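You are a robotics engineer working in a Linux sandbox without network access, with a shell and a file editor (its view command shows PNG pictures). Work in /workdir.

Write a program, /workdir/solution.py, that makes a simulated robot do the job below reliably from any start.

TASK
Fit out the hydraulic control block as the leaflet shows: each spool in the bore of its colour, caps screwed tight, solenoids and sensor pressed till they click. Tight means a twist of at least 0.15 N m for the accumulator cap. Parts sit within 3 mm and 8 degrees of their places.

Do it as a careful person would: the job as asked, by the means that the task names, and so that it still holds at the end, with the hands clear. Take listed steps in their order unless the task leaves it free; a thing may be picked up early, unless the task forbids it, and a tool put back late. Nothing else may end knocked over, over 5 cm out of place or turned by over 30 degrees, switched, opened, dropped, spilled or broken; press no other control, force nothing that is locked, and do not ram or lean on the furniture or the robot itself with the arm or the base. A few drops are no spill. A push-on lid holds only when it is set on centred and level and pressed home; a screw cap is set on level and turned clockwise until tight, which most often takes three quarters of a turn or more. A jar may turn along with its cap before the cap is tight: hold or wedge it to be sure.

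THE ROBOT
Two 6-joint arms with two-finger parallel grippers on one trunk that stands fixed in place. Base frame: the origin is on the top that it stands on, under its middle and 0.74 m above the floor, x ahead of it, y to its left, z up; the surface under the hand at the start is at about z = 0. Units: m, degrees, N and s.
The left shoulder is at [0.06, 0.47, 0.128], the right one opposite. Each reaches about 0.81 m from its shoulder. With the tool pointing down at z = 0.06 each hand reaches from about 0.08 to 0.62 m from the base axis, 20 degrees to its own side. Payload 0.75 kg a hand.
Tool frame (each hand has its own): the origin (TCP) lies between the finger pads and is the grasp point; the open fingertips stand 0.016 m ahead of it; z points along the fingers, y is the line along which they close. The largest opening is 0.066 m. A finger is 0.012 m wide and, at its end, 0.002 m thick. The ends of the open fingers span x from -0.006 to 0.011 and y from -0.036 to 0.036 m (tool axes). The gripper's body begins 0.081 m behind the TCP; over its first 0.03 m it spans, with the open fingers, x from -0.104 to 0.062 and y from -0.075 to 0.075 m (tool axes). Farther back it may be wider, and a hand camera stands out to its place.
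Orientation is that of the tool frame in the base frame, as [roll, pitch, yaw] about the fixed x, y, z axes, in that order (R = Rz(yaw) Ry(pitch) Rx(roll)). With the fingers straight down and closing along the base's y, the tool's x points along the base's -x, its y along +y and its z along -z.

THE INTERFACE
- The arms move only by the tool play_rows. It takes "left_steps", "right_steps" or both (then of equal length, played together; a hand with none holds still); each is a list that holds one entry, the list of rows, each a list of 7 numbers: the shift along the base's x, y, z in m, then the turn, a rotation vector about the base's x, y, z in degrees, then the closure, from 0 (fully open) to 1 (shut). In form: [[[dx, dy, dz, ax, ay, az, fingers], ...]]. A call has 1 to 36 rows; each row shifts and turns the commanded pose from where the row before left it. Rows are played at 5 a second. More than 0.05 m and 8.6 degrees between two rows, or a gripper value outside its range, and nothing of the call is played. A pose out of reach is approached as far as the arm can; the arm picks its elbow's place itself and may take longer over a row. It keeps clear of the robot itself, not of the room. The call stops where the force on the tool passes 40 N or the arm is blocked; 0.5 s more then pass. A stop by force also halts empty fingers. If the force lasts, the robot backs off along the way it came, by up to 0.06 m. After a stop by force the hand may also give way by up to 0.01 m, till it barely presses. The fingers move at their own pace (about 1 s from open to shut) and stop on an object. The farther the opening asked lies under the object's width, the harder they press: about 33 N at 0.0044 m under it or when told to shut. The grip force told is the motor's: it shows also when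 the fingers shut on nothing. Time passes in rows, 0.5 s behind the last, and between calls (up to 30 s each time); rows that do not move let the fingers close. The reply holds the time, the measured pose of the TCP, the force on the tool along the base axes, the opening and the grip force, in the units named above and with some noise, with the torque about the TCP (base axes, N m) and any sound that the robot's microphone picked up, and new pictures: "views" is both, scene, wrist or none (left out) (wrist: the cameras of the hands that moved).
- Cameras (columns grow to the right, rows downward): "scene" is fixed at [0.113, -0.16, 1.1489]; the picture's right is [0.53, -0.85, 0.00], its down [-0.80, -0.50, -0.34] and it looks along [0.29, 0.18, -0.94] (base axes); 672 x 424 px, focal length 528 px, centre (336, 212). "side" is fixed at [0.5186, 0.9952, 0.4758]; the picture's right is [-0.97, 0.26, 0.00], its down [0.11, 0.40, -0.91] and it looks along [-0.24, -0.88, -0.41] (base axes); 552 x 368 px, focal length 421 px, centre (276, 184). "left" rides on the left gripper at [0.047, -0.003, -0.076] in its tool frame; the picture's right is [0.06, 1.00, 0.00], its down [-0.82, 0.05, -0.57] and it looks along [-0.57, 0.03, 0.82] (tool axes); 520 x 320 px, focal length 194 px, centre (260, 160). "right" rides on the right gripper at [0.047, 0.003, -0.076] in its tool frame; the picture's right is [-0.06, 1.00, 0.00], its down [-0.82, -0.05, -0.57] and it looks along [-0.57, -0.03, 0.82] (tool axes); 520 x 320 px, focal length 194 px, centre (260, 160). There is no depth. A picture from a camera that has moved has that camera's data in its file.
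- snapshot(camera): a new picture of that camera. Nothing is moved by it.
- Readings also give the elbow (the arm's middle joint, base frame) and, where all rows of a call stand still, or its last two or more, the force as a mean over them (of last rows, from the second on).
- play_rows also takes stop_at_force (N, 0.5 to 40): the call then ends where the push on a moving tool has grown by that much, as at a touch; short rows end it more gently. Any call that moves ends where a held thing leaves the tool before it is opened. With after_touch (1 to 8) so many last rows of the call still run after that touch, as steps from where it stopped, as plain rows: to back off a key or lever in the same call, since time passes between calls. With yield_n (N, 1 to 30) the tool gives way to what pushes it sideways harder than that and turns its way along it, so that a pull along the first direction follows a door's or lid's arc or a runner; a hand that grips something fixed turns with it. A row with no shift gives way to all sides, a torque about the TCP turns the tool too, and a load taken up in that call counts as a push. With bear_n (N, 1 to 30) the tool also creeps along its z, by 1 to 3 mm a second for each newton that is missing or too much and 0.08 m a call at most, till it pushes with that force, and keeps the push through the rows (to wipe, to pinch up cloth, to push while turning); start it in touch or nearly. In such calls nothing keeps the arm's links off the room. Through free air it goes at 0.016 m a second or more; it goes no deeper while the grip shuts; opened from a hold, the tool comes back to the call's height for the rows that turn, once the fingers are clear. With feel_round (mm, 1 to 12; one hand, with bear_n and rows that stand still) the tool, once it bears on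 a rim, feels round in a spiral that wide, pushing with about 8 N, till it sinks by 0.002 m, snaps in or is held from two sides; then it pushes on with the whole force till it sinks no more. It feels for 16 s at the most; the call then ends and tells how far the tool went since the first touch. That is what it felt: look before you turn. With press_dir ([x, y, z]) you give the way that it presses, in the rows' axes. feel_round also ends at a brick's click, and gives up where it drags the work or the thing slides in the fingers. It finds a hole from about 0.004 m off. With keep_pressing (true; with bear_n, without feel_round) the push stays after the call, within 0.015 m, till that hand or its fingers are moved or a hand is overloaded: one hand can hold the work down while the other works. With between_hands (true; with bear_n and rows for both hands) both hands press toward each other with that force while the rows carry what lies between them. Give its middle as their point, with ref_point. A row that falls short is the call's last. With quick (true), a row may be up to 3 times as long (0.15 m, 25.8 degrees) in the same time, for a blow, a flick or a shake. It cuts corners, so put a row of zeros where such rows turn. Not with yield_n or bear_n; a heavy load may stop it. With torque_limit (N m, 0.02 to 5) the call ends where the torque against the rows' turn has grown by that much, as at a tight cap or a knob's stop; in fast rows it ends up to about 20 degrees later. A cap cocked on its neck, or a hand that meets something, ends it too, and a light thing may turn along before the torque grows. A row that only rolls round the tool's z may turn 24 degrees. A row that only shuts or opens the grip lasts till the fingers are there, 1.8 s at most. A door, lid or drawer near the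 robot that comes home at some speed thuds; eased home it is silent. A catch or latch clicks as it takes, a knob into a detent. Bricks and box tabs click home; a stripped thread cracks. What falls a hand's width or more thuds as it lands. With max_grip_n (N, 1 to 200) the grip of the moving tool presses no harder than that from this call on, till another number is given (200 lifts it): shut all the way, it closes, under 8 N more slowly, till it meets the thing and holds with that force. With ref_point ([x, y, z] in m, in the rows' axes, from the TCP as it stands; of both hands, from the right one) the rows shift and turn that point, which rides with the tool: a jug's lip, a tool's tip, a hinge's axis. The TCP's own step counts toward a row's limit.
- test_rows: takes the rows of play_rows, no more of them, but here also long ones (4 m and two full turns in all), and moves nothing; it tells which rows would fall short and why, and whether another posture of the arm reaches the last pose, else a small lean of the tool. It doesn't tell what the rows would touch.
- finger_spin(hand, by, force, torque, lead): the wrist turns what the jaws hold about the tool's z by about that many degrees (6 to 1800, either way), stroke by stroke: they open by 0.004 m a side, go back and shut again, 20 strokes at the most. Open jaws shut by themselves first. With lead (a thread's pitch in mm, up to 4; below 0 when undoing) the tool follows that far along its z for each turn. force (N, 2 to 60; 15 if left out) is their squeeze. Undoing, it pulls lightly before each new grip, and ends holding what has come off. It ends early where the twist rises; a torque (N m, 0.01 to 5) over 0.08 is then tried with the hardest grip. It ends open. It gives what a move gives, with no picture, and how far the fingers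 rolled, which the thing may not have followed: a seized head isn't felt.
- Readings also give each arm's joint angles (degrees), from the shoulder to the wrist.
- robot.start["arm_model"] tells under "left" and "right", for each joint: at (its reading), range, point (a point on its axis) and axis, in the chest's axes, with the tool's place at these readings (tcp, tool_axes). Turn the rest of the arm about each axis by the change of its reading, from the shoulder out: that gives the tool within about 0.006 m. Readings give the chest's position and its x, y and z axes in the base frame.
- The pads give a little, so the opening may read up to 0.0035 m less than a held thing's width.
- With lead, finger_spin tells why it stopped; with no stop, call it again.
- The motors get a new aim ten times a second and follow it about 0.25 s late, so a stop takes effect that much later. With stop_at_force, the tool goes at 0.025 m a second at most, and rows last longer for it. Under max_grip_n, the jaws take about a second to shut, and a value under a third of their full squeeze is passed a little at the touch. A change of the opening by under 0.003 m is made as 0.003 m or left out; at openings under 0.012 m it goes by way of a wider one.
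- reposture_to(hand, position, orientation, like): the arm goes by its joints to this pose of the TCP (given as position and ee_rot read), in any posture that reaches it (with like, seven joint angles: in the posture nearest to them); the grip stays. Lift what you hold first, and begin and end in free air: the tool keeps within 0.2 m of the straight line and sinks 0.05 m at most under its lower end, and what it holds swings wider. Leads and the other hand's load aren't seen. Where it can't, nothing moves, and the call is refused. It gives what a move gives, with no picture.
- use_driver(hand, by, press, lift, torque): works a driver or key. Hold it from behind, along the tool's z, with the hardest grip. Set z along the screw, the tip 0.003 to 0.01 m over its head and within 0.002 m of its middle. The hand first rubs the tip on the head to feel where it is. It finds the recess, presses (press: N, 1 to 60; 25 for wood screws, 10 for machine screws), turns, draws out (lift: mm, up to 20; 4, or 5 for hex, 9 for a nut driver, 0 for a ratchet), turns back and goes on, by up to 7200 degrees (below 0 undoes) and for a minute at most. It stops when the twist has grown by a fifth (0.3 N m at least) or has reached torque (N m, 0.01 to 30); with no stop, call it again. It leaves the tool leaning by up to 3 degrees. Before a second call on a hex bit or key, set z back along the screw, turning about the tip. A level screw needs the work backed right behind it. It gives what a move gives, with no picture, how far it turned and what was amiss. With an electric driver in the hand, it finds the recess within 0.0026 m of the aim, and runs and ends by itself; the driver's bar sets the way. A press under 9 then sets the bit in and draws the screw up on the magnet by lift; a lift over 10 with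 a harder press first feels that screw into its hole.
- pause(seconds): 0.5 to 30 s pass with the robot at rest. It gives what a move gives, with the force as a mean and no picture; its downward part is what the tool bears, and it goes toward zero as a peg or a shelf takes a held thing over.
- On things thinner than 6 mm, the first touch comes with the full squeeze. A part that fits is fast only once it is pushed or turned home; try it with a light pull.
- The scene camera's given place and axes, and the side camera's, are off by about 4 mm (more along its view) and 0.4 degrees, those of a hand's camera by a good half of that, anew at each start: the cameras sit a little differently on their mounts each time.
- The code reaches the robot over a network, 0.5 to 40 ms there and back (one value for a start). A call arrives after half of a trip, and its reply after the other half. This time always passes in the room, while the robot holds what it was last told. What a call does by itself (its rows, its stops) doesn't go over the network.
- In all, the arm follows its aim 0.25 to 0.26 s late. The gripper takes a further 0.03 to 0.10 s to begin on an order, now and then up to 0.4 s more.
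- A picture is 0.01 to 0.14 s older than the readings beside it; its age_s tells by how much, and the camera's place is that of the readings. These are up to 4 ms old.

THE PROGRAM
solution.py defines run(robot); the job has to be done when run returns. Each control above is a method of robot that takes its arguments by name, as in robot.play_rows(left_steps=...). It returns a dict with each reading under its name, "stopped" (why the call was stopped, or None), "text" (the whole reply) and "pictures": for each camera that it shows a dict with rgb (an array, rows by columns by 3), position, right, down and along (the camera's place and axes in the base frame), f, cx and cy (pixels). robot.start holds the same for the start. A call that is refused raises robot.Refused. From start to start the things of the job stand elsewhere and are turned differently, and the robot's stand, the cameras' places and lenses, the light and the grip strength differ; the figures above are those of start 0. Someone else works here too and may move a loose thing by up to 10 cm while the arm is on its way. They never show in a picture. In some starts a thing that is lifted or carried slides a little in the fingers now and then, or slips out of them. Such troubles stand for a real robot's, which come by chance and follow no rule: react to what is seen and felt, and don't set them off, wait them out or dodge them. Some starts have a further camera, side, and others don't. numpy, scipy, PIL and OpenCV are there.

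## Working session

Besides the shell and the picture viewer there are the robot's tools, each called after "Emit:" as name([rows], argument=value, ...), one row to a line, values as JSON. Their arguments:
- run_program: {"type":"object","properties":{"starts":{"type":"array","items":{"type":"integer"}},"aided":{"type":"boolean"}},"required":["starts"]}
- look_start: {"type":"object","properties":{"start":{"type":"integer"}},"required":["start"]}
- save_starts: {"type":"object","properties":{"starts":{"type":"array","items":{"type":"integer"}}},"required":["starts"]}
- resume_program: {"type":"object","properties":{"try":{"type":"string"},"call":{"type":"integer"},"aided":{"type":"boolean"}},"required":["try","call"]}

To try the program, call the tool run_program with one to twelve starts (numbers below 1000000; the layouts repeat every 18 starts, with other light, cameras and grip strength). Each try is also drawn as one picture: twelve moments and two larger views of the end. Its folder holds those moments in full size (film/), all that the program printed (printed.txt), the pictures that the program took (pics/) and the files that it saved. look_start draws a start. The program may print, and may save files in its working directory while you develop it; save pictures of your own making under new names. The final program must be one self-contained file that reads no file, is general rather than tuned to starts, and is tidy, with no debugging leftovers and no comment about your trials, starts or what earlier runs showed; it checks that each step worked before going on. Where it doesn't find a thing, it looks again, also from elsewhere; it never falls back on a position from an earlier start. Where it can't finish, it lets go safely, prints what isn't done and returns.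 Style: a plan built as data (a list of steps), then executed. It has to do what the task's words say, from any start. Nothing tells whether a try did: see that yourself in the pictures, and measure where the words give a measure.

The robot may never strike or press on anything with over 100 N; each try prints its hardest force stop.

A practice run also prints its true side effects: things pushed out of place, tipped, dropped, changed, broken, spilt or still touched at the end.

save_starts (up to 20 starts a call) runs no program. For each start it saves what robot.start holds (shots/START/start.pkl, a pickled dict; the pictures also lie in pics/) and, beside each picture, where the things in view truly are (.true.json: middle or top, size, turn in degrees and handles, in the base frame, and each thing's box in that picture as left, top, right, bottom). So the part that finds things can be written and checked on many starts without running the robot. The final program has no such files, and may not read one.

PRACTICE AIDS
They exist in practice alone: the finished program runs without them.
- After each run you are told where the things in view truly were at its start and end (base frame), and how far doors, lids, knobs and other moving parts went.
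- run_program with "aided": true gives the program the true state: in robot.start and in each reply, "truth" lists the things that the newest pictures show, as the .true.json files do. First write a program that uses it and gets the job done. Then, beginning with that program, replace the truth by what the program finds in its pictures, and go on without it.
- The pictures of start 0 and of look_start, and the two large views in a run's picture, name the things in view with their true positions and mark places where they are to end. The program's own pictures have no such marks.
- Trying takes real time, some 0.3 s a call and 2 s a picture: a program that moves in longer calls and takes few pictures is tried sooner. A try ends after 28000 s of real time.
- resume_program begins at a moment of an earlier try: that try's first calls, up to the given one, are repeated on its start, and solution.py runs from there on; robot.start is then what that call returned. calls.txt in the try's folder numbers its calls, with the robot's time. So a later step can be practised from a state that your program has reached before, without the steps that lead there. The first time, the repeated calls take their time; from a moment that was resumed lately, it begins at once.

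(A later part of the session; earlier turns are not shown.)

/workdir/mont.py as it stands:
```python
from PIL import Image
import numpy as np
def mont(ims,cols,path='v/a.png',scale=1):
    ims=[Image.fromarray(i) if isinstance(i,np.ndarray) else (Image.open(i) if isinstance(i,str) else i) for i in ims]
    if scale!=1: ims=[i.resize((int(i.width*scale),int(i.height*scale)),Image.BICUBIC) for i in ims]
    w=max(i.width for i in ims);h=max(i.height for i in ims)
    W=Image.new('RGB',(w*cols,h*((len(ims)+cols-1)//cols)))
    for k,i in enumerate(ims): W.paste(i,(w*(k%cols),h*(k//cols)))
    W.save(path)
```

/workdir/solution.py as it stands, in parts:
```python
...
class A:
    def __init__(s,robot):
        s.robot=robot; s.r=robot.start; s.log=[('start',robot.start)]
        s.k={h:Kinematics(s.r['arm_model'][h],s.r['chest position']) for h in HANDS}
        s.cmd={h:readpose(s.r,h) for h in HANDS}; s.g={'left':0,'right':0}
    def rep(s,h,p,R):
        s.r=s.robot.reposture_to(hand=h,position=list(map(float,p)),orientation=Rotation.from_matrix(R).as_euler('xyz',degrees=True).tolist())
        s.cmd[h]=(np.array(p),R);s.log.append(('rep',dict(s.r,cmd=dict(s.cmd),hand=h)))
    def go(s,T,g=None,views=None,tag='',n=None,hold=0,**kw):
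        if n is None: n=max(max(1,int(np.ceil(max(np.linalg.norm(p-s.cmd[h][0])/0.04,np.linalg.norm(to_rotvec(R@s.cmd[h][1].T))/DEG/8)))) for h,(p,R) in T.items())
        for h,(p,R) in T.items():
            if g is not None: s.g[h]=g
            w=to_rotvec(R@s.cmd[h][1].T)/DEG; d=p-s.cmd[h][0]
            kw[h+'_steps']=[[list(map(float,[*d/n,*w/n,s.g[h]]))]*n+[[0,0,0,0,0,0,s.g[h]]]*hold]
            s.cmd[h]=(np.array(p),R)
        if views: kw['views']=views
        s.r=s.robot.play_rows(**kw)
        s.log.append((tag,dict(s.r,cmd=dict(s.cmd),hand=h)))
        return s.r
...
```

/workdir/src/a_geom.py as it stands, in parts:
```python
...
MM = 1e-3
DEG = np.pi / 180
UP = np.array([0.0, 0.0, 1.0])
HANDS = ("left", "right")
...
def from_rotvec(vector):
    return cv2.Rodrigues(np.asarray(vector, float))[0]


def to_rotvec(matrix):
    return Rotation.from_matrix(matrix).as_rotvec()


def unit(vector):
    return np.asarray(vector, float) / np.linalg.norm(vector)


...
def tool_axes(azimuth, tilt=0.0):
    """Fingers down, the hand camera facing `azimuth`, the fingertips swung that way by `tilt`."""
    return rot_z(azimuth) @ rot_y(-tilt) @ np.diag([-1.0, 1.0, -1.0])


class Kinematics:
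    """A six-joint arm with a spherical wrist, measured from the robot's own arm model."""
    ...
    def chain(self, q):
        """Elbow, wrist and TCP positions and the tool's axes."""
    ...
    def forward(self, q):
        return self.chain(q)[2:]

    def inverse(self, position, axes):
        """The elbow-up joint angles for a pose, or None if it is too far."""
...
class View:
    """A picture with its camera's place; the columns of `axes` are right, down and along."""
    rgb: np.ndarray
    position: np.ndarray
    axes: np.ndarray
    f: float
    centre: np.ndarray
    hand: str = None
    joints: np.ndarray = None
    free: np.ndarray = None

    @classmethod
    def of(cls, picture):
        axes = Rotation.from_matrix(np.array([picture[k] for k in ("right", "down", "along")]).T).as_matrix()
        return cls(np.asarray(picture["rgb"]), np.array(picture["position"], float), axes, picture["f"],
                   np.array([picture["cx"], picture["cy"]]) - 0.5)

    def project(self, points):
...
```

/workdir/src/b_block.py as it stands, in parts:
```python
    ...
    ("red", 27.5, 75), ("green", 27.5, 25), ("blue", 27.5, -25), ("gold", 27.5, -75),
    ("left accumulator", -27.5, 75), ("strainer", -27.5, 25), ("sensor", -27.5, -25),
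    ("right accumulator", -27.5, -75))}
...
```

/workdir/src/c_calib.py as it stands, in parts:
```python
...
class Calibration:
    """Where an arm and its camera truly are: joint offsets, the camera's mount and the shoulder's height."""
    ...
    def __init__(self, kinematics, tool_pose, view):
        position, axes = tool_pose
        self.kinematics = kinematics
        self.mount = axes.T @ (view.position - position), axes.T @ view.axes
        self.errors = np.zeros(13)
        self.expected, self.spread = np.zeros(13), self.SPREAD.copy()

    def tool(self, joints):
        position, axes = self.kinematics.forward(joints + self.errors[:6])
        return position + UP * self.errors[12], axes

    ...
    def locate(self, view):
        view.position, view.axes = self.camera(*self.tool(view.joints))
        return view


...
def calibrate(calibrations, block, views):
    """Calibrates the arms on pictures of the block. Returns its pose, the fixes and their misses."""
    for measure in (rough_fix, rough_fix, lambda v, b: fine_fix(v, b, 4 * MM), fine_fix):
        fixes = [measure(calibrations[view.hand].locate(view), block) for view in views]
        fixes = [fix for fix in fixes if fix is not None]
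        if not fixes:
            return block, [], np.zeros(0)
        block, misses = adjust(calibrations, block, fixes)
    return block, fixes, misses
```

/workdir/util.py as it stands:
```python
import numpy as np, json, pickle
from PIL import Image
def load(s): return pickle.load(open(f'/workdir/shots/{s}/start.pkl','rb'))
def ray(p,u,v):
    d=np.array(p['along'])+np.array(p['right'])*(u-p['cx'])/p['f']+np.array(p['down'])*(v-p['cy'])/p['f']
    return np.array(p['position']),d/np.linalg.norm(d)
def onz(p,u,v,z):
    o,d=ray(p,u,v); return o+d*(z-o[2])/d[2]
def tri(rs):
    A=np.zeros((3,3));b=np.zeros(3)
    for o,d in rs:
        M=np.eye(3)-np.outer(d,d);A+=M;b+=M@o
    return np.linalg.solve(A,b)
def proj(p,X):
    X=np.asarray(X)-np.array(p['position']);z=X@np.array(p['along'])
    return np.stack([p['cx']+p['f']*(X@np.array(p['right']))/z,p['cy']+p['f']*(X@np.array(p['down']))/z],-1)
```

View /workdir/v/a.png

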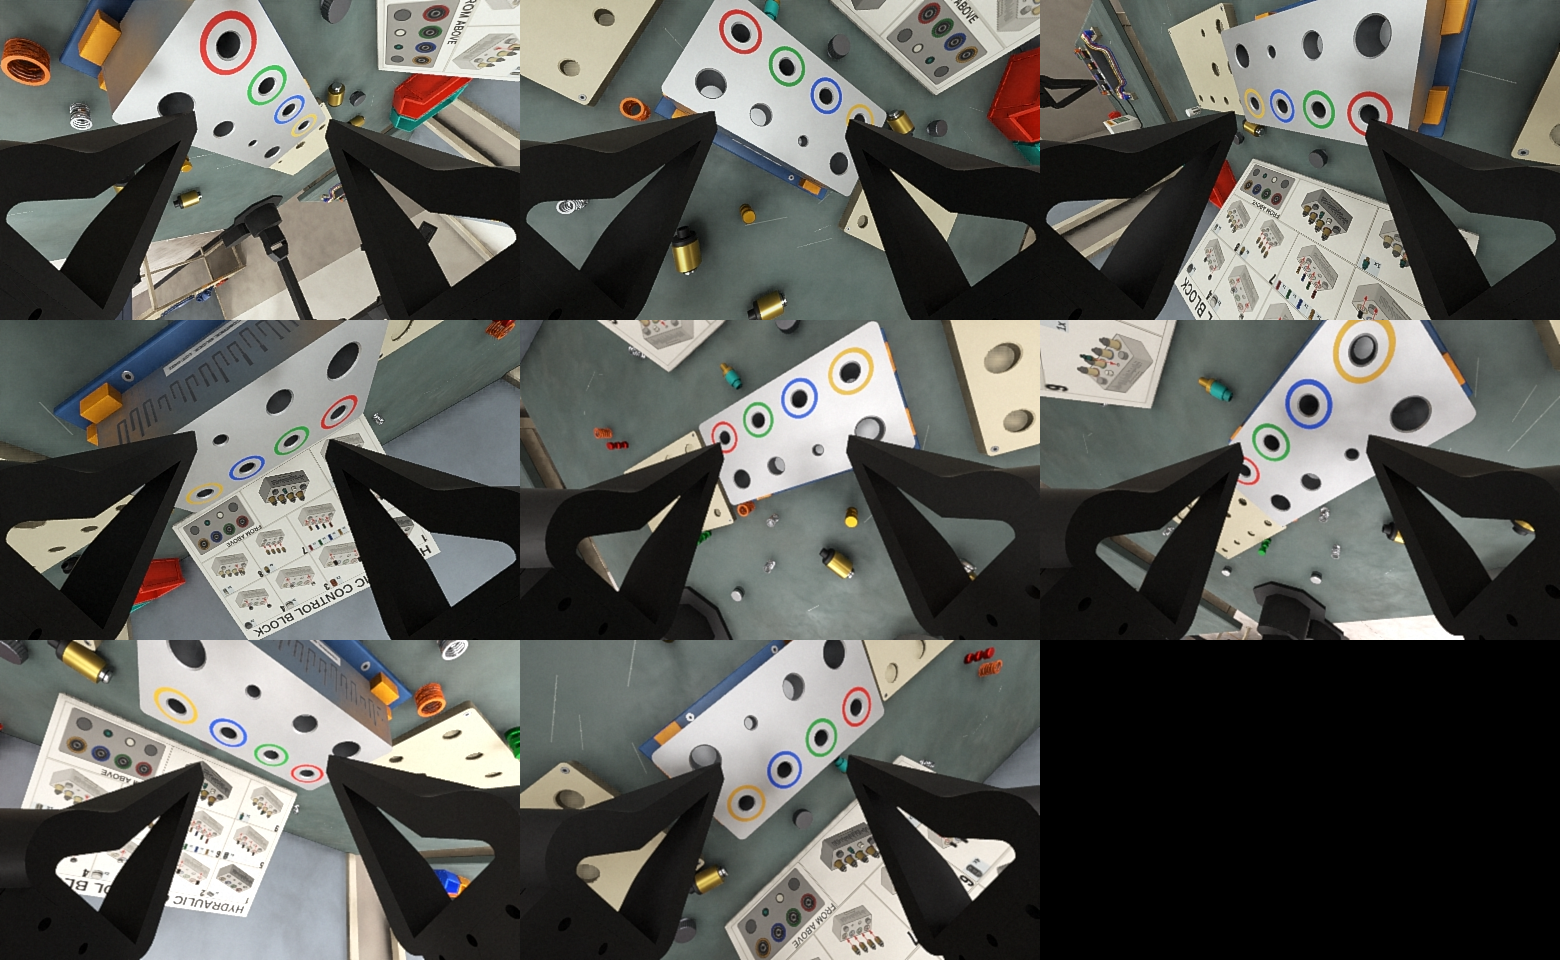

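```bash
cd /workdir && cat > src/d_arm.py <<'EOF'

# ---------------------------------------------------------------- the arms

OPENING = 66 * MM
ROW_SHIFT, ROW_TURN, MOST_ROWS = 0.045, 8 * DEG, 36


class Trouble(Exception):
    """Something didn't go as it should."""


def closure_for(gap):
    return float(np.clip(1 - gap / OPENING, 0, 1))


class Link:
    """The robot and its newest reply."""

    def __init__(self, robot):
        self.robot, self.reply = robot, robot.start

    def call(self, control, **arguments):
        try:
            self.reply = getattr(self.robot, control)(**arguments)
        except self.robot.Refused as refusal:
            raise Trouble(f"{control} was refused: {refusal}") from None
        return self.reply


class Arm:
    """One arm, moved by its true poses. Joint angles are always those that the motors read."""
    FRICTION = np.array([0.18, 0, 0, 0.2, 0, 0.15]) * DEG

    def __init__(self, link, hand):
        self.link, self.hand = link, hand
        start = link.reply
        self.kinematics = Kinematics(start["arm_model"][hand], start["chest position"])
        self.calibration = Calibration(self.kinematics, self.reading, View.of(start["pictures"][hand]))
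        self.command, self.closure = self.reading, 0.0

    def read(self, name):
        return self.link.reply[f"{self.hand}_{name}"]

    @property
    def reading(self):
        return np.array(self.read("position")), Rotation.from_euler("xyz", self.read("ee_rot"), True).as_matrix()

    @property
    def joints(self):
        return self.kinematics.inverse(*self.reading)

    @property
    def pose(self):
        return self.calibration.tool(self.joints)

    @property
    def gap(self):
        return self.read("finger_gap")

    def solve(self, position, axes):
        """Joint angles for a true pose that the arm takes with ease, or None."""
        q = self.calibration.joints(position, axes)
        if q is None:
            return None
        wrist = self.kinematics.chain(q)[1] - self.kinematics.shoulder
        low, high = np.array([[-60, -60, 26, -110, 12, -165], [72, 85, 150, 110, 120, 165]]) * DEG
        return q if (q > low).all() and (q < high).all() and np.hypot(*wrist[:2]) > 0.17 else None

    def line(self, start, end, step):
        """Joint angles along the straight line between two true poses, or None."""
        turn = to_rotvec(end[1] @ start[1].T)
        count = int(max(np.linalg.norm(end[0] - start[0]) / step, np.linalg.norm(turn) / (150 * DEG * step))) + 1
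        path = [self.calibration.joints(start[0] + (end[0] - start[0]) * t, from_rotvec(turn * t) @ start[1])
                for t in np.arange(1, count + 1) / count]
        return None if any(q is None for q in path) else path

    def rows(self, path):
        """Rows that take the command through the given joint angles."""
        rows = []
        for q in path:
            position, axes = self.kinematics.forward(q)
            shift, turn = position - self.command[0], to_rotvec(axes @ self.command[1].T)
            count = int(max(np.linalg.norm(shift) / ROW_SHIFT, np.linalg.norm(turn) / ROW_TURN)) + 1
            rows += [[*(shift / count).tolist(), *(turn / count / DEG).tolist(), self.closure]] * count
            self.command = position, axes
        return rows

    def play(self, rows, **options):
        """Plays rows and tells whether they ran to their end."""
        for first in range(0, len(rows), MOST_ROWS):
            reply = self.link.call("play_rows", **{f"{self.hand}_steps": [rows[first:first + MOST_ROWS]]}, **options)
            if reply["stopped"] or any("out of reach" in key for key in reply):
                self.command = self.reading
                return False
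        return True

    def still(self, count=1):
        return [[0.0] * 6 + [self.closure]] * count

    def follow(self, path, rest=1):
        if not self.play(self.rows(path) + self.still(rest)):
            raise Trouble(f"the {self.hand} arm was stopped: {self.link.reply['stopped']}")

    def reposture(self, q):
        """Goes to joint angles by an absolute order, so that the command is known again."""
        position, axes = self.kinematics.forward(q)
        self.link.call("reposture_to", hand=self.hand, position=position.tolist(),
                       orientation=Rotation.from_matrix(axes).as_euler("xyz", True).tolist())
        self.command = position, axes

    def grip(self, gap, **options):
        self.closure = closure_for(gap)
        self.play(self.still(2), **options)

    def look(self):
        reply = self.link.call("snapshot", camera=self.hand)
        view = View.of(reply["pictures"][self.hand])
        view.hand, view.joints, view.gap = self.hand, self.joints, self.gap
        return self.calibration.locate(view)

    def aim(self, point, azimuth, tilt, distance, row=70):
        """The tool pose that shows a point at the given row of the picture's middle column."""
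        axes = tool_axes(azimuth, tilt)
        offset, camera = self.calibration.camera(np.zeros(3), axes)
        return point - distance * camera @ unit([0, (row - 160) / 194, 1]) - offset, axes
EOF
sed -i 's/    free: np.ndarray = None/    gap: float = None\n    free: np.ndarray = None/' src/a_geom.py
cat > dev_base.py <<'EOF'

# ======== dev only
import pickle, base64, zlib
np.set_printoptions(precision=2,suppress=True,linewidth=200)
class Rec:
    """wraps the robot and logs all calls"""
    def __init__(s,robot): s.r=robot; s.start=robot.start; s.Refused=robot.Refused; s.log=[]; s.tag=''
    def __getattr__(s,n):
        def f(**k):
            r=getattr(s.r,n)(**k); s.log.append((n,s.tag,k,r)); return r
        return f
    def save(s): pickle.dump((s.start,s.log),open('log.pkl','wb'))
OUT=open('out.txt','w')
def P(*a): print(*a,file=OUT,flush=True)
def jline(a,b,step=5*DEG):
    n=int(np.abs(b-a).max()/step)+1
    return [a+(b-a)*t for t in np.arange(1,n+1)/n]
def setup(robot,errors):
    rec=Rec(robot);link=Link(rec);arms={h:Arm(link,h) for h in HANDS}
    for h in HANDS: arms[h].calibration.errors=np.array(errors[h])
    return rec,link,arms
def parkq(a): return a.kinematics.inverse(np.array([0.33,0.45 if a.hand=='left' else -0.45,0.2]),tool_axes(0))
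def hop(a,pose,up=0.1,via=True):
    """up, across, down"""
    p,R=a.pose; q1=a.solve(*pose)
    if q1 is None: raise Trouble('no ik')
    def lifted(p,R):
        for z in (0.19,0.17,0.15,0.13,0.11):
            x=np.array([p[0],p[1],max(p[2],z)])
            if a.solve(x,R) is not None: return x,R
        return p,R
    A=lifted(p,R);B=lifted(*pose)
    path=a.line((p,R),A,0.03)+jline(a.calibration.joints(*A),a.calibration.joints(*B))+a.line(B,pose,0.02)
    a.follow(path)
EOF
cat > build.py <<'EOF'
import sys,glob,pickle
src=''.join(open(f).read() for f in sorted(glob.glob('src/*.py')))
for f in sys.argv[1:]: src+=open(f).read()
open('solution.py','w').write(src)
compile(src,'solution.py','exec')
EOF
python3 - <<'EOF'
exec(open('src/a_geom.py').read()+open('src/b_block.py').read()+open('src/c_calib.py').read())
import pickle
C,b=pickle.load(open('runs/003_start0/cal.pkl','rb'))
open('cal0.py','w').write('ERR0=%r\nBLOCK0=np.array(%r)\n'%({h:C[h].errors.round(6).tolist() for h in HANDS},b.round(5).tolist()))
import json
for t in json.load(open('shots/0/pics/000_scene.true.json'))[:3] if isinstance(json.load(open('shots/0/pics/000_scene.true.json')),list) else [json.load(open('shots/0/pics/000_scene.true.json'))]: print(str(t)[:700])
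EOF
cat cal0.py; python3 - <<'EOF'
from util import *
s=load(0)
for c,uv in (('scene',(361,200)),('scene',(453,247)),('scene',(322,183))): print(onz(s['pictures'][c],*uv,0.015))
EOF
```

```text
{'time_s': 0.0, 'things': [{'name': 'valve spring', 'centre': [0.432, 0.517, 0.01], 'size': [0.014, 0.014, 0.02], 'yaw': 69.0, 'tilt': 0, 'foot_top_z': [0.0, 0.02], 'box': [163, 122, 171, 131]}, {'name': 'red spool', 'centre': [0.507, 0.418, 0.017], 'size': [0.015, 0.015, 0.034], 'yaw': -40.0, 'tilt': 0, 'foot_top_z': [0.0, 0.034], 'box': [213, 115, 222, 127]}, {'name': 'valve spring', 'centre': [0.618, 0.271, 0.01], 'size': [0.014, 0.014, 0.02], 'yaw': -29.0, 'tilt': 0, 'foot_top_z': [0.0, 0.02], 'box': [291, 112, 297, 121]}, {'name': 'green spool', 'centre': [0.274, 0.301, 0.017], 'size': [0.015, 0.015, 0.034], 'yaw': 58.0, 'tilt': 0, 'foot_top_z': [0.0, 0.034], 'box': [193, 217, 204, 228]
ERR0={'left': [-0.012001, 0.001022, -0.000106, 0.029759, 0.009013, -0.008041, -0.002477, -0.000705, 0.001012, 0.003199, 0.000111, 0.000371, 0.000175], 'right': [0.025364, 0.002644, 0.005766, -0.073885, -0.015644, -0.037074, 0.000479, -0.0002, -0.003628, 0.000653, -0.001378, -0.001343, 0.000769]}
BLOCK0=np.array([0.37867, 0.04822, 0.0034])
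[0.51976612 0.02547447 0.015     ]
[ 0.53184158 -0.20697993  0.015     ]
[0.50813391 0.12469209 0.015     ]
```

```bash
cd /workdir && cat > e6.py <<'EOF'
def run(robot):
    rec,link,arms=setup(robot,ERR0)
    for h in HANDS: arms[h].reposture(parkq(arms[h]))
    T=[('left','spool',(0.274,0.301,0.017),None),('left','piston',(0.14,0.287,0.008),None),('left','aspring',(0.303,0.184,0.011),None),('left','vspring',(0.192,0.188,0.01),None),
       ('left','sol',(0.186,0.069,0.014),None),('left','sensor',(0.508,0.125,0.01),-70),('right','strainer',(0.469,-0.399,0.018),None),('right','cap',(0.532,-0.207,0.01),None),('right','sol',(0.148,-0.062,0.014),None)]
    last='left'
    try:
      for h,name,p,az in T:
        if h!=last: arms[last].follow(arms[last].line(arms[last].pose,(arms[last].pose[0]+UP*0.1,arms[last].pose[1]),0.03));arms[last].reposture(parkq(arms[last]));last=h
        a=arms[h];p=np.array(p);d=p-a.kinematics.shoulder
        az=np.arctan2(d[1],d[0]) if az is None else az*DEG
        for daz,tilt,dist in ((0,0,0.135),(0,20,0.125),(0,42,0.11),(35,42,0.11),(-35,42,0.11)):
            pose=a.aim(p,az+daz*DEG,tilt*DEG,dist,90)
            if a.solve(*pose) is None or (name=='sensor' and daz>0): P('skip',name,daz,tilt);continue
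            rec.tag=''
            hop(a,pose)
            P(name,daz,tilt,(a.joints-a.solve(*pose))/DEG,(a.pose[0]-pose[0])*1e3,a.joints/DEG)
            rec.tag=name;a.look()
      rec.tag=''
      l,r=arms['left'],arms['right']
      r.follow(r.line(r.pose,(r.pose[0]+UP*0.12,r.pose[1]),0.03));r.reposture(parkq(r))
      tcp=np.array([0.22,0.0,0.13]);R=tool_axes(-71*DEG,30*DEG)
      hop(l,(tcp,R));q=l.solve(tcp,R)
      for back,dist,rolls in ((0.09,0.29,(0,45,90,160,-45,-90)),(0.02,0.19,(-90,0,90))):
        hop(r,r.aim(tcp-back*R[:,2],71*DEG,45*DEG,dist,70))
        for roll in rolls:
            q1=q.copy();q1[5]+=roll*DEG;rec.tag='';l.follow(jline(l.joints,q1,7*DEG),2)
            for gap in ((0.066,0.015) if back<0.05 or roll==0 else (0.066,)):
                rec.tag='';l.grip(gap);rec.tag='grip';r.look()
    finally: rec.save()
EOF
python3 build.py dev_base.py cal0.py e6.py
```

```text
(no output)
```

Emit:
run_program(starts=[0], aided=true)

```text
start 0: the program crashed; ended at 7 s after 4 calls; force stops 0; side effects: none; picture: runs/006_start0/film.png
truly, at the start (base frame, m): valve spring middle [0.432, 0.517, 0.01], turned 69.0 degrees; red spool middle [0.507, 0.418, 0.017], turned -40.0 degrees; valve spring middle [0.618, 0.271, 0.01], turned -29.0 degrees; green spool middle [0.274, 0.301, 0.017], turned 58.0 degrees; valve spring middle [0.192, 0.188, 0.01], turned -171.0 degrees; blue spool middle [0.356, 0.541, 0.017], turned 148.0 degrees; valve spring middle [0.271, 0.145, 0.01], turned 42.0 degrees; gold spool middle [0.252, 0.025, 0.017], turned -82.0 degrees; accumulator spring middle [0.303, 0.184, 0.011], turned 165.0 degrees; accumulator piston middle [0.14, 0.287, 0.008], turned 96.0 degrees; accumulator spring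 middle [0.549, 0.456, 0.011], turned 24.0 degrees; accumulator piston middle [0.253, 0.512, 0.008], turned -50.0 degrees; oil strainer middle [0.469, -0.399, 0.018], turned 177.0 degrees; shift solenoid middle [0.186, 0.069, 0.014], turned 36.0 degrees; shift solenoid middle [0.148, -0.062, 0.014], turned 132.0 degrees; shift solenoid middle [0.48, -0.139, 0.014], turned -106.0 degrees
truly, at the end (base frame, m): valve spring middle [0.432, 0.517, 0.01], turned 69.0 degrees; red spool middle [0.507, 0.418, 0.017], turned -40.0 degrees; valve spring middle [0.618, 0.271, 0.01], turned -29.0 degrees; green spool middle [0.274, 0.301, 0.017], turned 58.0 degrees; valve spring middle [0.192, 0.188, 0.01], turned -171.0 degrees; blue spool middle [0.356, 0.541, 0.017], turned 148.0 degrees; valve spring middle [0.271, 0.145, 0.01], turned 42.0 degrees; gold spool middle [0.252, 0.025, 0.017], turned -82.0 degrees; accumulator spring middle [0.303, 0.184, 0.011], turned 165.0 degrees; accumulator piston middle [0.14, 0.287, 0.008], turned 96.0 degrees; accumulator spring middle [0.549, 0.456, 0.011], turned 24.0 degrees; accumulator piston middle [0.253, 0.512, 0.008], turned -50.0 degrees; oil strainer middle [0.469, -0.399, 0.018], turned 177.0 degrees; shift solenoid middle [0.186, 0.069, 0.014], turned 36.0 degrees; shift solenoid middle [0.148, -0.062, 0.014], turned 132.0 degrees; shift solenoid middle [0.48, -0.139, 0.014], turned -106.0 degrees
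Traceback (most recent call last):
  File "solution.py", line 548, in run
    rec.tag=name;a.look()
                 ~~~~~~^^
  File "solution.py", line 487, in look
    view.hand, view.joints, view.gap = self.hand, self.joints, self.gap
                                                  ^^^^^^^^^^^
  File "solution.py", line 419, in joints
    return self.kinematics.inverse(*self.reading)
                                    ^^^^^^^^^^^^
  File "solution.py", line 415, in reading
    return np.array(self.read("position")), Rotation.from_euler("xyz", self.read("ee_rot"), True).as_matrix()
                    ~~~~~~~~~^^^^^^^^^^^^
  File "solution.py", line 411, in read
    return self.link.reply[f"{self.hand}_{name}"]
           ~~~~~~~~~~~~~~~^^^^^^^^^^^^^^^^^^^^^^^
KeyError: 'left_position'
```

```bash
cd /workdir && python3 - <<'EOF'
import pickle
s,L=pickle.load(open('runs/006_start0/log.pkl','rb'))
r=L[-1][3]
print(r.keys()); print(r['text']); print({k:v for k,v in r['pictures']['left'].items() if k!='rgb'}); print(r['truth'] if 'truth' in r else None)
print(L[-2][3]['text'])
EOF
cat runs/006_start0/out.txt
```

```text
dict_keys(['stopped', 'text', 'taken', 'truth', 'pictures'])
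taken
{'position': array([0.2454, 0.3244, 0.148 ]), 'right': array([0.5854, 0.8103, 0.0251]), 'down': array([ 0.6512, -0.4885,  0.5808]), 'along': array([ 0.4829, -0.3238, -0.8136]), 'f': 194.3, 'cx': 260.0, 'cy': 160.0, 'age_s': 0.014}
[{'name': 'valve spring', 'centre': [0.432, 0.517, 0.01], 'size': [0.014, 0.014, 0.02], 'yaw': 69.0, 'tilt': 0, 'foot_top_z': [0.0, 0.02]}, {'name': 'red spool', 'centre': [0.507, 0.418, 0.017], 'size': [0.015, 0.015, 0.034], 'yaw': -40.0, 'tilt': 0, 'foot_top_z': [0.0, 0.034]}, {'name': 'valve spring', 'centre': [0.618, 0.271, 0.01], 'size': [0.014, 0.014, 0.02], 'yaw': -29.0, 'tilt': 0, 'foot_top_z': [0.0, 0.02]}, {'name': 'green spool', 'centre': [0.274, 0.301, 0.017], 'size': [0.015, 0.015, 0.034], 'yaw': 58.0, 'tilt': 0, 'foot_top_z': [0.0, 0.034]}, {'name': 'valve spring', 'centre': [0.192, 0.188, 0.01], 'size': [0.014, 0.014, 0.02], 'yaw': -171.0, 'tilt': 0, 'foot_top_z': [0.0, 0.02]}, {'name': 'blue spool', 'centre': [0.356, 0.541, 0.017], 'size': [0.015, 0.015, 0.034], 'yaw': 148.0, 'tilt': 0, 'foot_top_z': [0.0, 0.034]}, {'name': 'valve spring', 'centre': [0.271, 0.145, 0.01], 'size': [0.014, 0.014, 0.02], 'yaw': 42.0, 'tilt': 0, 'foot_top_z': [0.0, 0.02]}, {'name': 'gold spool', 'centre': [0.252, 0.025, 0.017], 'size': [0.015, 0.015, 0.034], 'yaw': -82.0, 'tilt': 0, 'foot_top_z': [0.0, 0.034]}, {'name': 'accumulator spring', 'centre': [0.303, 0.184, 0.011], 'size': [0.02, 0.02, 0.022], 'yaw': 165.0, 'tilt': 0, 'foot_top_z': [0.0, 0.022]}, {'name': 'accumulator piston', 'centre': [0.14, 0.287, 0.008], 'size': [0.023, 0.023, 0.016], 'yaw': 96.0, 'tilt': 0, 'foot_top_z': [0.0, 0.016]}, {'name': 'accumulator spring', 'centre': [0.549, 0.456, 0.011], 'size': [0.02, 0.02, 0.022], 'yaw': 24.0, 'tilt': 0, 'foot_top_z': [0.0, 0.022]}, {'name':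 'accumulator piston', 'centre': [0.253, 0.512, 0.008], 'size': [0.023, 0.023, 0.016], 'yaw': -50.0, 'tilt': 0, 'foot_top_z': [0.0, 0.016]}, {'name': 'oil strainer', 'centre': [0.469, -0.399, 0.018], 'size': [0.019, 0.019, 0.036], 'yaw': 177.0, 'tilt': 0, 'foot_top_z': [0.0, 0.036]}, {'name': 'shift solenoid', 'centre': [0.186, 0.069, 0.014], 'size': [0.028, 0.028, 0.053], 'yaw': 36.0, 'tilt': 90, 'foot_top_z': [0.0, 0.028]}, {'name': 'shift solenoid', 'centre': [0.148, -0.062, 0.014], 'size': [0.028, 0.028, 0.053], 'yaw': 132.0, 'tilt': 90, 'foot_top_z': [0.0, 0.028]}, {'name': 'shift solenoid', 'centre': [0.48, -0.139, 0.014], 'size': [0.028, 0.028, 0.053], 'yaw': -106.0, 'tilt': 90, 'foot_top_z': [0.0, 0.028]}]
time_s: 6.8
left_position: [0.2846, 0.299, 0.0727]
left_ee_rot: [178.5, 0.2, 140.7]
left_ft_force: [0.1, 0.0, 3.3]
left_ft_torque: [0.06, 0.16, 0.02]
left_finger_gap: 0.0659
left_grasp_force: 0.1
left_joint angles: [38.3, -6.0, 0.0, 128.3, -1.7, 57.5, -0.1]
left_elbow: [0.0818, 0.453, 0.433]
right_position: [0.331, -0.4487, 0.1924]
right_ee_rot: [180.0, -1.5, 180.0]
right_ft_force: [5.4, 1.1, 1.6]
right_ft_torque: [-0.01, 0.16, 0.01]
right_finger_gap: 0.0659
right_grasp_force: 0.1
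right_joint angles: [4.4, -15.0, 0.0, 112.8, 0.1, 83.7, 4.4]
right_elbow: [0.0401, -0.472, 0.433]
left joints allow a turn about the tool's z of: [170.0, -170.0]
chest position: [-0.0001, -0.0003, 0.1281]
chest axes: [[1.0, 0.0, 0.0], [0.0, 1.0, 0.0], [0.0, 0.0, 1.0]]
spool 0 0 [-0.18  0.    0.02 -0.07  0.33 -0.  ] [-0.35  1.65 -0.1 ] [ 38.34  -6.01 128.28  -1.77  57.52  -0.  ]
```

```bash
cd /workdir && python3 - <<'EOF'
s=open('src/d_arm.py').read()
s=s.replace('''    def call(self, control, **arguments):
        try:
            self.reply = getattr(self.robot, control)(**arguments)
        except self.robot.Refused as refusal:
            raise Trouble(f"{control} was refused: {refusal}") from None
        return self.reply
''','''    def call(self, control, **arguments):
        try:
            reply = getattr(self.robot, control)(**arguments)
        except self.robot.Refused as refusal:
            raise Trouble(f"{control} was refused: {refusal}") from None
        if "left_position" in reply:
            self.reply = reply
        return reply
''')
s=s.replace('''        view.hand, view.joints, view.gap = self.hand, self.joints, self.gap
''','''        offset, mount = self.calibration.mount
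        axes = view.axes @ mount.T
        view.hand, view.gap = self.hand, self.gap
        view.joints = self.kinematics.inverse(view.position - axes @ offset, axes)
''')
open('src/d_arm.py','w').write(s)
EOF
python3 build.py dev_base.py cal0.py e6.py
```

```text
(no output)
```

Emit:
run_program(starts=[0], aided=true)

```text
start 0: the program crashed; ended at 150 s after 59 calls; force stops 0; side effects: none; picture: runs/007_start0/film.png
truly, at the start (base frame, m): valve spring middle [0.432, 0.517, 0.01], turned 69.0 degrees; red spool middle [0.507, 0.418, 0.017], turned -40.0 degrees; valve spring middle [0.618, 0.271, 0.01], turned -29.0 degrees; green spool middle [0.274, 0.301, 0.017], turned 58.0 degrees; valve spring middle [0.192, 0.188, 0.01], turned -171.0 degrees; blue spool middle [0.356, 0.541, 0.017], turned 148.0 degrees; valve spring middle [0.271, 0.145, 0.01], turned 42.0 degrees; gold spool middle [0.252, 0.025, 0.017], turned -82.0 degrees; accumulator spring middle [0.303, 0.184, 0.011], turned 165.0 degrees; accumulator piston middle [0.14, 0.287, 0.008], turned 96.0 degrees; accumulator spring middle [0.549, 0.456, 0.011], turned 24.0 degrees; accumulator piston middle [0.253, 0.512, 0.008], turned -50.0 degrees; oil strainer middle [0.469, -0.399, 0.018], turned 177.0 degrees; shift solenoid middle [0.186, 0.069, 0.014], turned 36.0 degrees; shift solenoid middle [0.148, -0.062, 0.014], turned 132.0 degrees; shift solenoid middle [0.48, -0.139, 0.014], turned -106.0 degrees
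truly, at the end (base frame, m): valve spring middle [0.432, 0.517, 0.01], turned 69.0 degrees; red spool middle [0.507, 0.418, 0.017], turned -40.0 degrees; valve spring middle [0.618, 0.271, 0.01], turned -29.0 degrees; green spool middle [0.274, 0.301, 0.017], turned 58.0 degrees; valve spring middle [0.192, 0.188, 0.01], turned -171.0 degrees; blue spool middle [0.356, 0.541, 0.017], turned 148.0 degrees; valve spring middle [0.271, 0.145, 0.01], turned 42.0 degrees; gold spool middle [0.252, 0.025, 0.017], turned -82.0 degrees; accumulator spring middle [0.303, 0.184, 0.011], turned 165.0 degrees; accumulator piston middle [0.14, 0.287, 0.008], turned 96.0 degrees; accumulator spring middle [0.549, 0.456, 0.011], turned 24.0 degrees; accumulator piston middle [0.253, 0.512, 0.008], turned -50.0 degrees; oil strainer middle [0.469, -0.399, 0.018], turned 177.0 degrees; shift solenoid middle [0.186, 0.069, 0.014], turned 36.0 degrees; shift solenoid middle [0.148, -0.062, 0.014], turned 132.0 degrees; shift solenoid middle [0.48, -0.139, 0.014], turned -106.0 degrees
Traceback (most recent call last):
  File "solution.py", line 560, in run
    hop(r,r.aim(tcp-back*R[:,2],71*DEG,45*DEG,dist,70))
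    ~~~^^^^^^^^^^^^^^^^^^^^^^^^^^^^^^^^^^^^^^^^^^^^^^^^
  File "solution.py", line 525, in hop
    if q1 is None: raise Trouble('no ik')
                   ^^^^^^^^^^^^^^^^^^^^^^
<run_path>.Trouble: no ik
```

```bash
cd /workdir && cat runs/007_start0/out.txt | cut -c1-150; cat > lib.py <<'EOF'
import glob,pickle
exec(''.join(open(f).read() for f in sorted(glob.glob('/workdir/src/*.py'))))
from mont import mont
np.set_printoptions(precision=2,suppress=True,linewidth=200)
EOF
python3 - <<'EOF'
exec(open('lib.py').read())
s,L=pickle.load(open('runs/007_start0/log.pkl','rb'))
ims=[];names=[]
for n,t,k,r in L:
    if n=='snapshot':
        ims.append(r['pictures'][k['camera']]['rgb'][40:140,215:315]);names.append(t)
print(names)
mont(ims,7,scale=2.6)
EOF
```

```text
spool 0 0 [-0.25  0.03  0.08 -0.07  0.15  0.04] [ 0.05  1.76 -0.5 ] [ 38.28  -5.98 128.34  -1.78  57.33   0.03]
spool 0 20 [ 0.13 -0.37  0.14 -0.04  0.37  0.08] [-1.7   0.62  0.51] [ 38.42 -19.35 145.79  -1.31  33.14  -0.48]
skip spool 0 42
skip spool 35 42
skip spool -35 42
piston 0 0 [-0.    0.04 -0.28 -0.1   0.3   0.23] [ 0.57 -0.51  1.06] [ 66.45 -18.73 142.49  -1.8   55.73   0.06]
skip piston 0 20
skip piston 0 42
skip piston 35 42
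skip piston -35 42
aspring 0 0 [ 0.17  0.06 -0.08 -0.23  0.29  0.38] [-0.73  0.14 -0.03] [ 50.17  11.97 106.4   -1.93  61.33   0.5 ]
aspring 0 20 [ 0.16  0.05 -0.36 -0.42  0.48  0.67] [ 0.3  -0.7   1.08] [ 50.03   0.69 126.17  -1.84  32.73   0.45]
skip aspring 0 42
aspring 35 42 [ 0.42 -0.36  0.18  0.82  0.3  -0.32] [-2.65  0.64  0.63] [ 68.08   2.95 137.14 -74.11  33.37 114.15]
aspring -35 42 [ 0.05 -0.06 -0.02 -0.42  0.31  0.23] [-1.4  -0.21  0.26] [  32.37    3.87  136.07   70.4    33.87 -113.12]
vspring 0 0 [ 0.14 -0.03 -0.17 -0.19  0.48  0.6 ] [-0.42  0.41  0.95] [ 65.34   1.39 120.84  -1.9   57.48   0.65]
vspring 0 20 [ 0.19  0.02 -0.13 -0.74  0.47  0.98] [-0.02  0.77  0.05] [ 65.21 -10.28 139.18  -2.05  30.89   0.55]
skip vspring 0 42
skip vspring 35 42
vspring -35 42 [ 0.24 -0.36 -0.05 -0.77 -0.02  0.92] [-1.05  0.02  1.03] [  42.51   -5.46  148.13   71.38   35.83 -119.16]
skip sol 0 0
skip sol 0 20
skip sol 0 42
skip sol 35 42
sol -35 42 [ 0.26 -0.34  0.56  0.09 -0.31  0.04] [-2.39  1.8  -0.59] [  58.02    9.33  127.32   66.92   32.86 -106.23]
sensor 0 0 [0.35 0.67 0.17 0.   0.21 0.17] [-3.8  -1.44 -7.59] [ 38.92  53.09  37.35  -1.7   90.04 -31.49]
sensor 0 20 [ 0.17  0.1   0.25 -0.52 -0.03  0.86] [-1.4   0.66 -2.85] [ 33.79  35.27  73.28  12.1   55.85 -42.1 ]
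sensor 0 42 [ 0.2   0.12  0.38  0.01 -0.03 -0.11] [-3.07 -0.49 -3.44] [ 28.44  30.27  93.59  50.66  34.23 -80.65]
skip sensor 35 42
sensor -35 42 [ 0.16 -0.06  0.69 -0.56 -0.38  0.27] [-2.4   1.09 -4.3 ] [ 23.88  43.8   68.42  43.01  67.94 -98.55]
strainer 0 0 [-0.1   0.08  0.03  0.18  0.06 -0.07] [-0.42 -0.23 -0.74] [ 8.46 18.93 95.04  4.41 66.61  2.21]
strainer 0 20 [-0.09 -0.13  0.56  0.27 -0.32 -0.26] [-2.24 -0.49 -1.78] [  8.47   7.18 116.89   4.41  36.45   2.09]
skip strainer 0 42
strainer 35 42 [-0.03  0.14 -0.24 -0.69  0.42  0.27] [-0.33  0.42 -0.35] [  -6.25    8.71  127.     72.1    34.51 -103.61]
strainer -35 42 [-0.24 -0.26  0.18  0.58  0.17 -0.64] [-1.42 -2.53  0.26] [ 22.94   8.46 127.19 -63.59  34.41 107.44]
cap 0 0 [-0.14  0.6  -0.02 -0.25  0.23  0.  ] [-0.19 -2.68 -5.7 ] [27.65 45.62 51.5   3.98 84.11  2.25]
cap 0 20 [-0.06  0.47 -0.33  0.02  0.37 -0.15] [ 0.18 -0.5  -2.95] [27.73 29.16 84.21  4.2  47.56  2.12]
skip cap 0 42
cap 35 42 [ 0.12  0.44 -0.22 -0.51  0.23  0.28] [-1.03  0.8  -3.45] [ 17.36  27.72  97.97  59.37  36.4  -84.7 ]
cap -35 42 [-0.05  0.15 -0.29  0.98  0.36 -0.97] [-0.29 -0.48 -1.04] [ 38.19  27.59  97.62 -50.3   36.68  88.19]
skip sol 0 0
skip sol 0 20
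skip sol 0 42
sol 35 42 [-0.18 -0.27  0.07 -0.91  0.24  0.53] [ 0.44 -1.85  0.53] [  61.68    9.22  127.03   72.83   34.04 -104.4 ]
skip sol -35 42
['spool', 'spool', 'piston', 'aspring', 'aspring', 'aspring', 'aspring', 'vspring', 'vspring', 'vspring', 'sol', 'sensor', 'sensor', 'sensor', 'sensor', 'strainer', 'strainer', 'strainer', 'strainer', 'cap', 'cap', 'cap', 'cap', 'sol']
```

View /workdir/v/a.png

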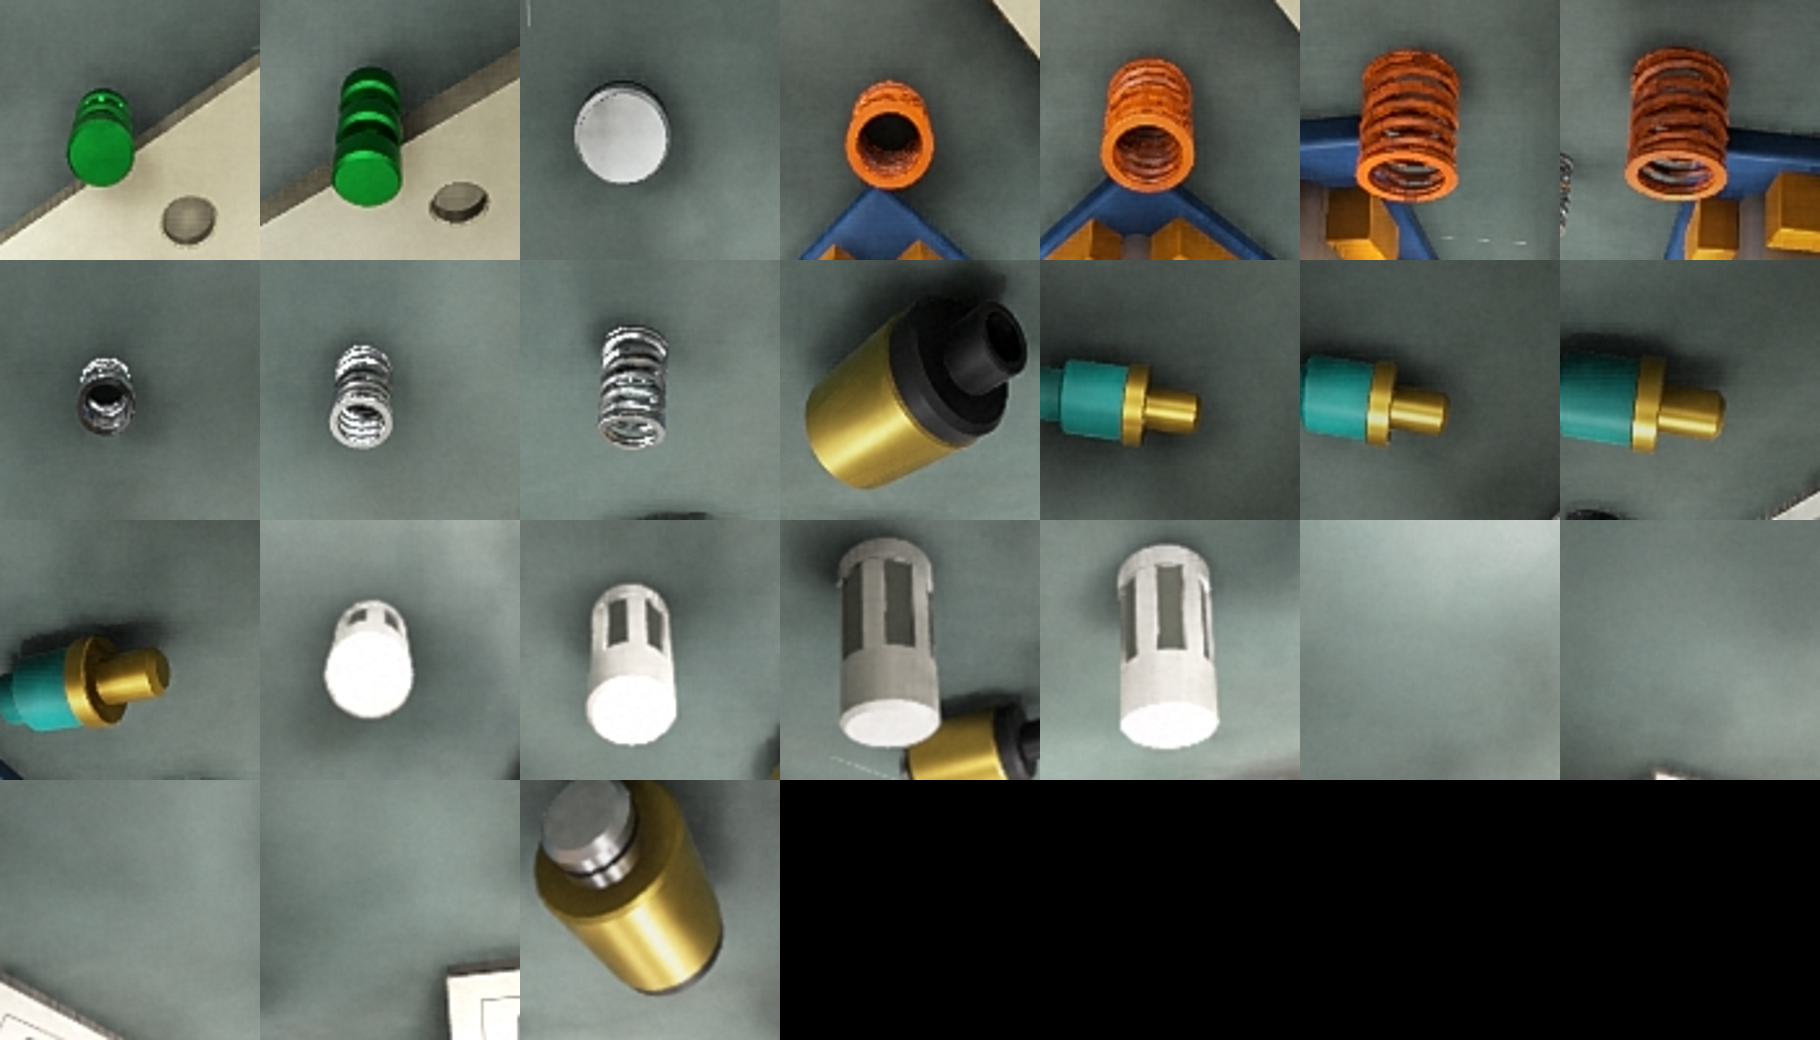

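```bash
cd /workdir && python3 - <<'EOF'
exec(open('lib.py').read())
s,L=pickle.load(open('runs/007_start0/log.pkl','rb'))
S=[(t,r['pictures'][k['camera']]['rgb']) for n,t,k,r in L if n=='snapshot']
mont([S[19][1],S[21][1],S[22][1],S[11][1],S[13][1],s['pictures']['scene']['rgb'][120:280,260:520].repeat(2,0).repeat(2,1)],3)
EOF
```

```text
(no output)
```

View /workdir/v/a.png

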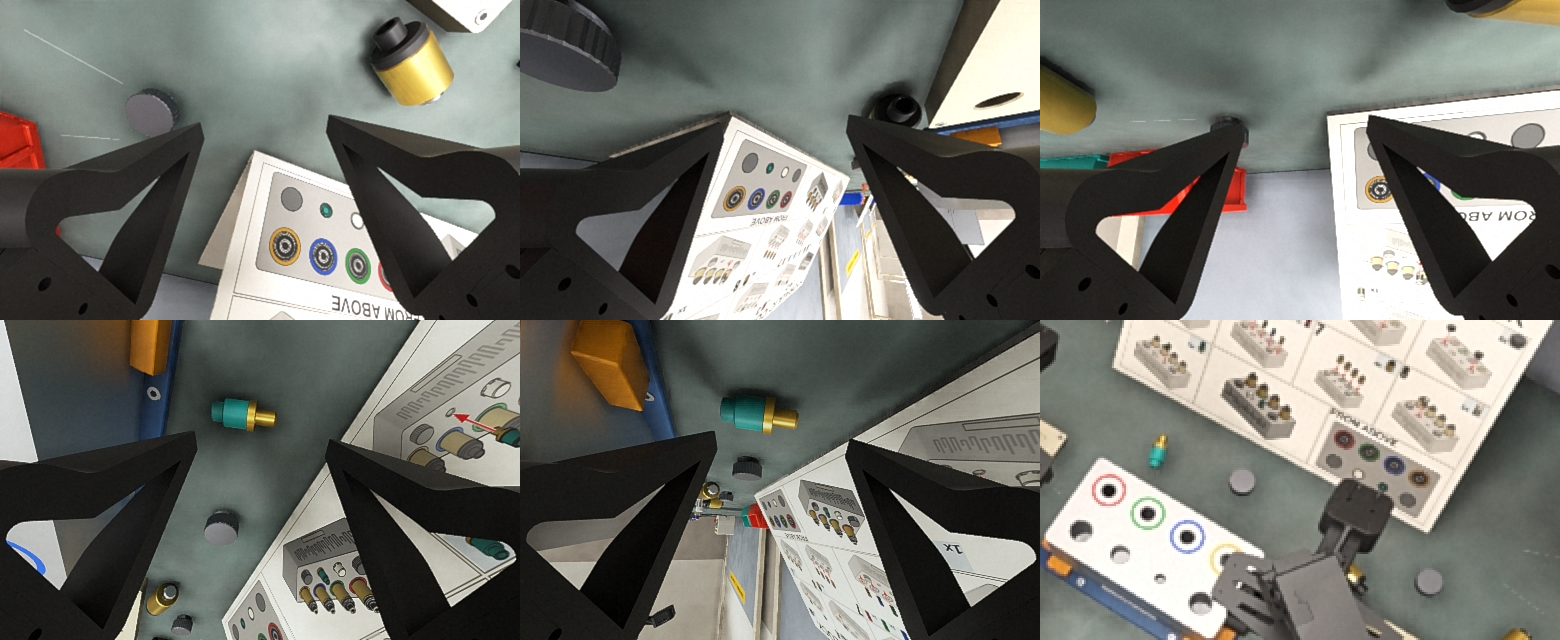

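```bash
cd /workdir && ls runs/007_start0/film; cat runs/007_start0/printed.txt | head; python3 - <<'EOF'
from mont import *
import glob
fs=sorted(glob.glob('runs/007_start0/film/*'))
ims=[Image.open(f) for f in fs];print(ims[0].size)
w,h=ims[0].size
mont([i.crop((int(w*.55),int(h*.4),int(w*.85),int(h*.8))) for i in ims[:12]],6,scale=1.2)
EOF
```

```text
00_0s.png
01_15s.png
02_24s.png
03_38s.png
04_57s.png
05_74s.png
06_80s.png
07_97s.png
08_112s.png
09_131s.png
10_140s.png
11_150s.png
Traceback (most recent call last):
  File "solution.py", line 560, in run
    hop(r,r.aim(tcp-back*R[:,2],71*DEG,45*DEG,dist,70))
    ~~~^^^^^^^^^^^^^^^^^^^^^^^^^^^^^^^^^^^^^^^^^^^^^^^^
  File "solution.py", line 525, in hop
    if q1 is None: raise Trouble('no ik')
(640, 400)
```

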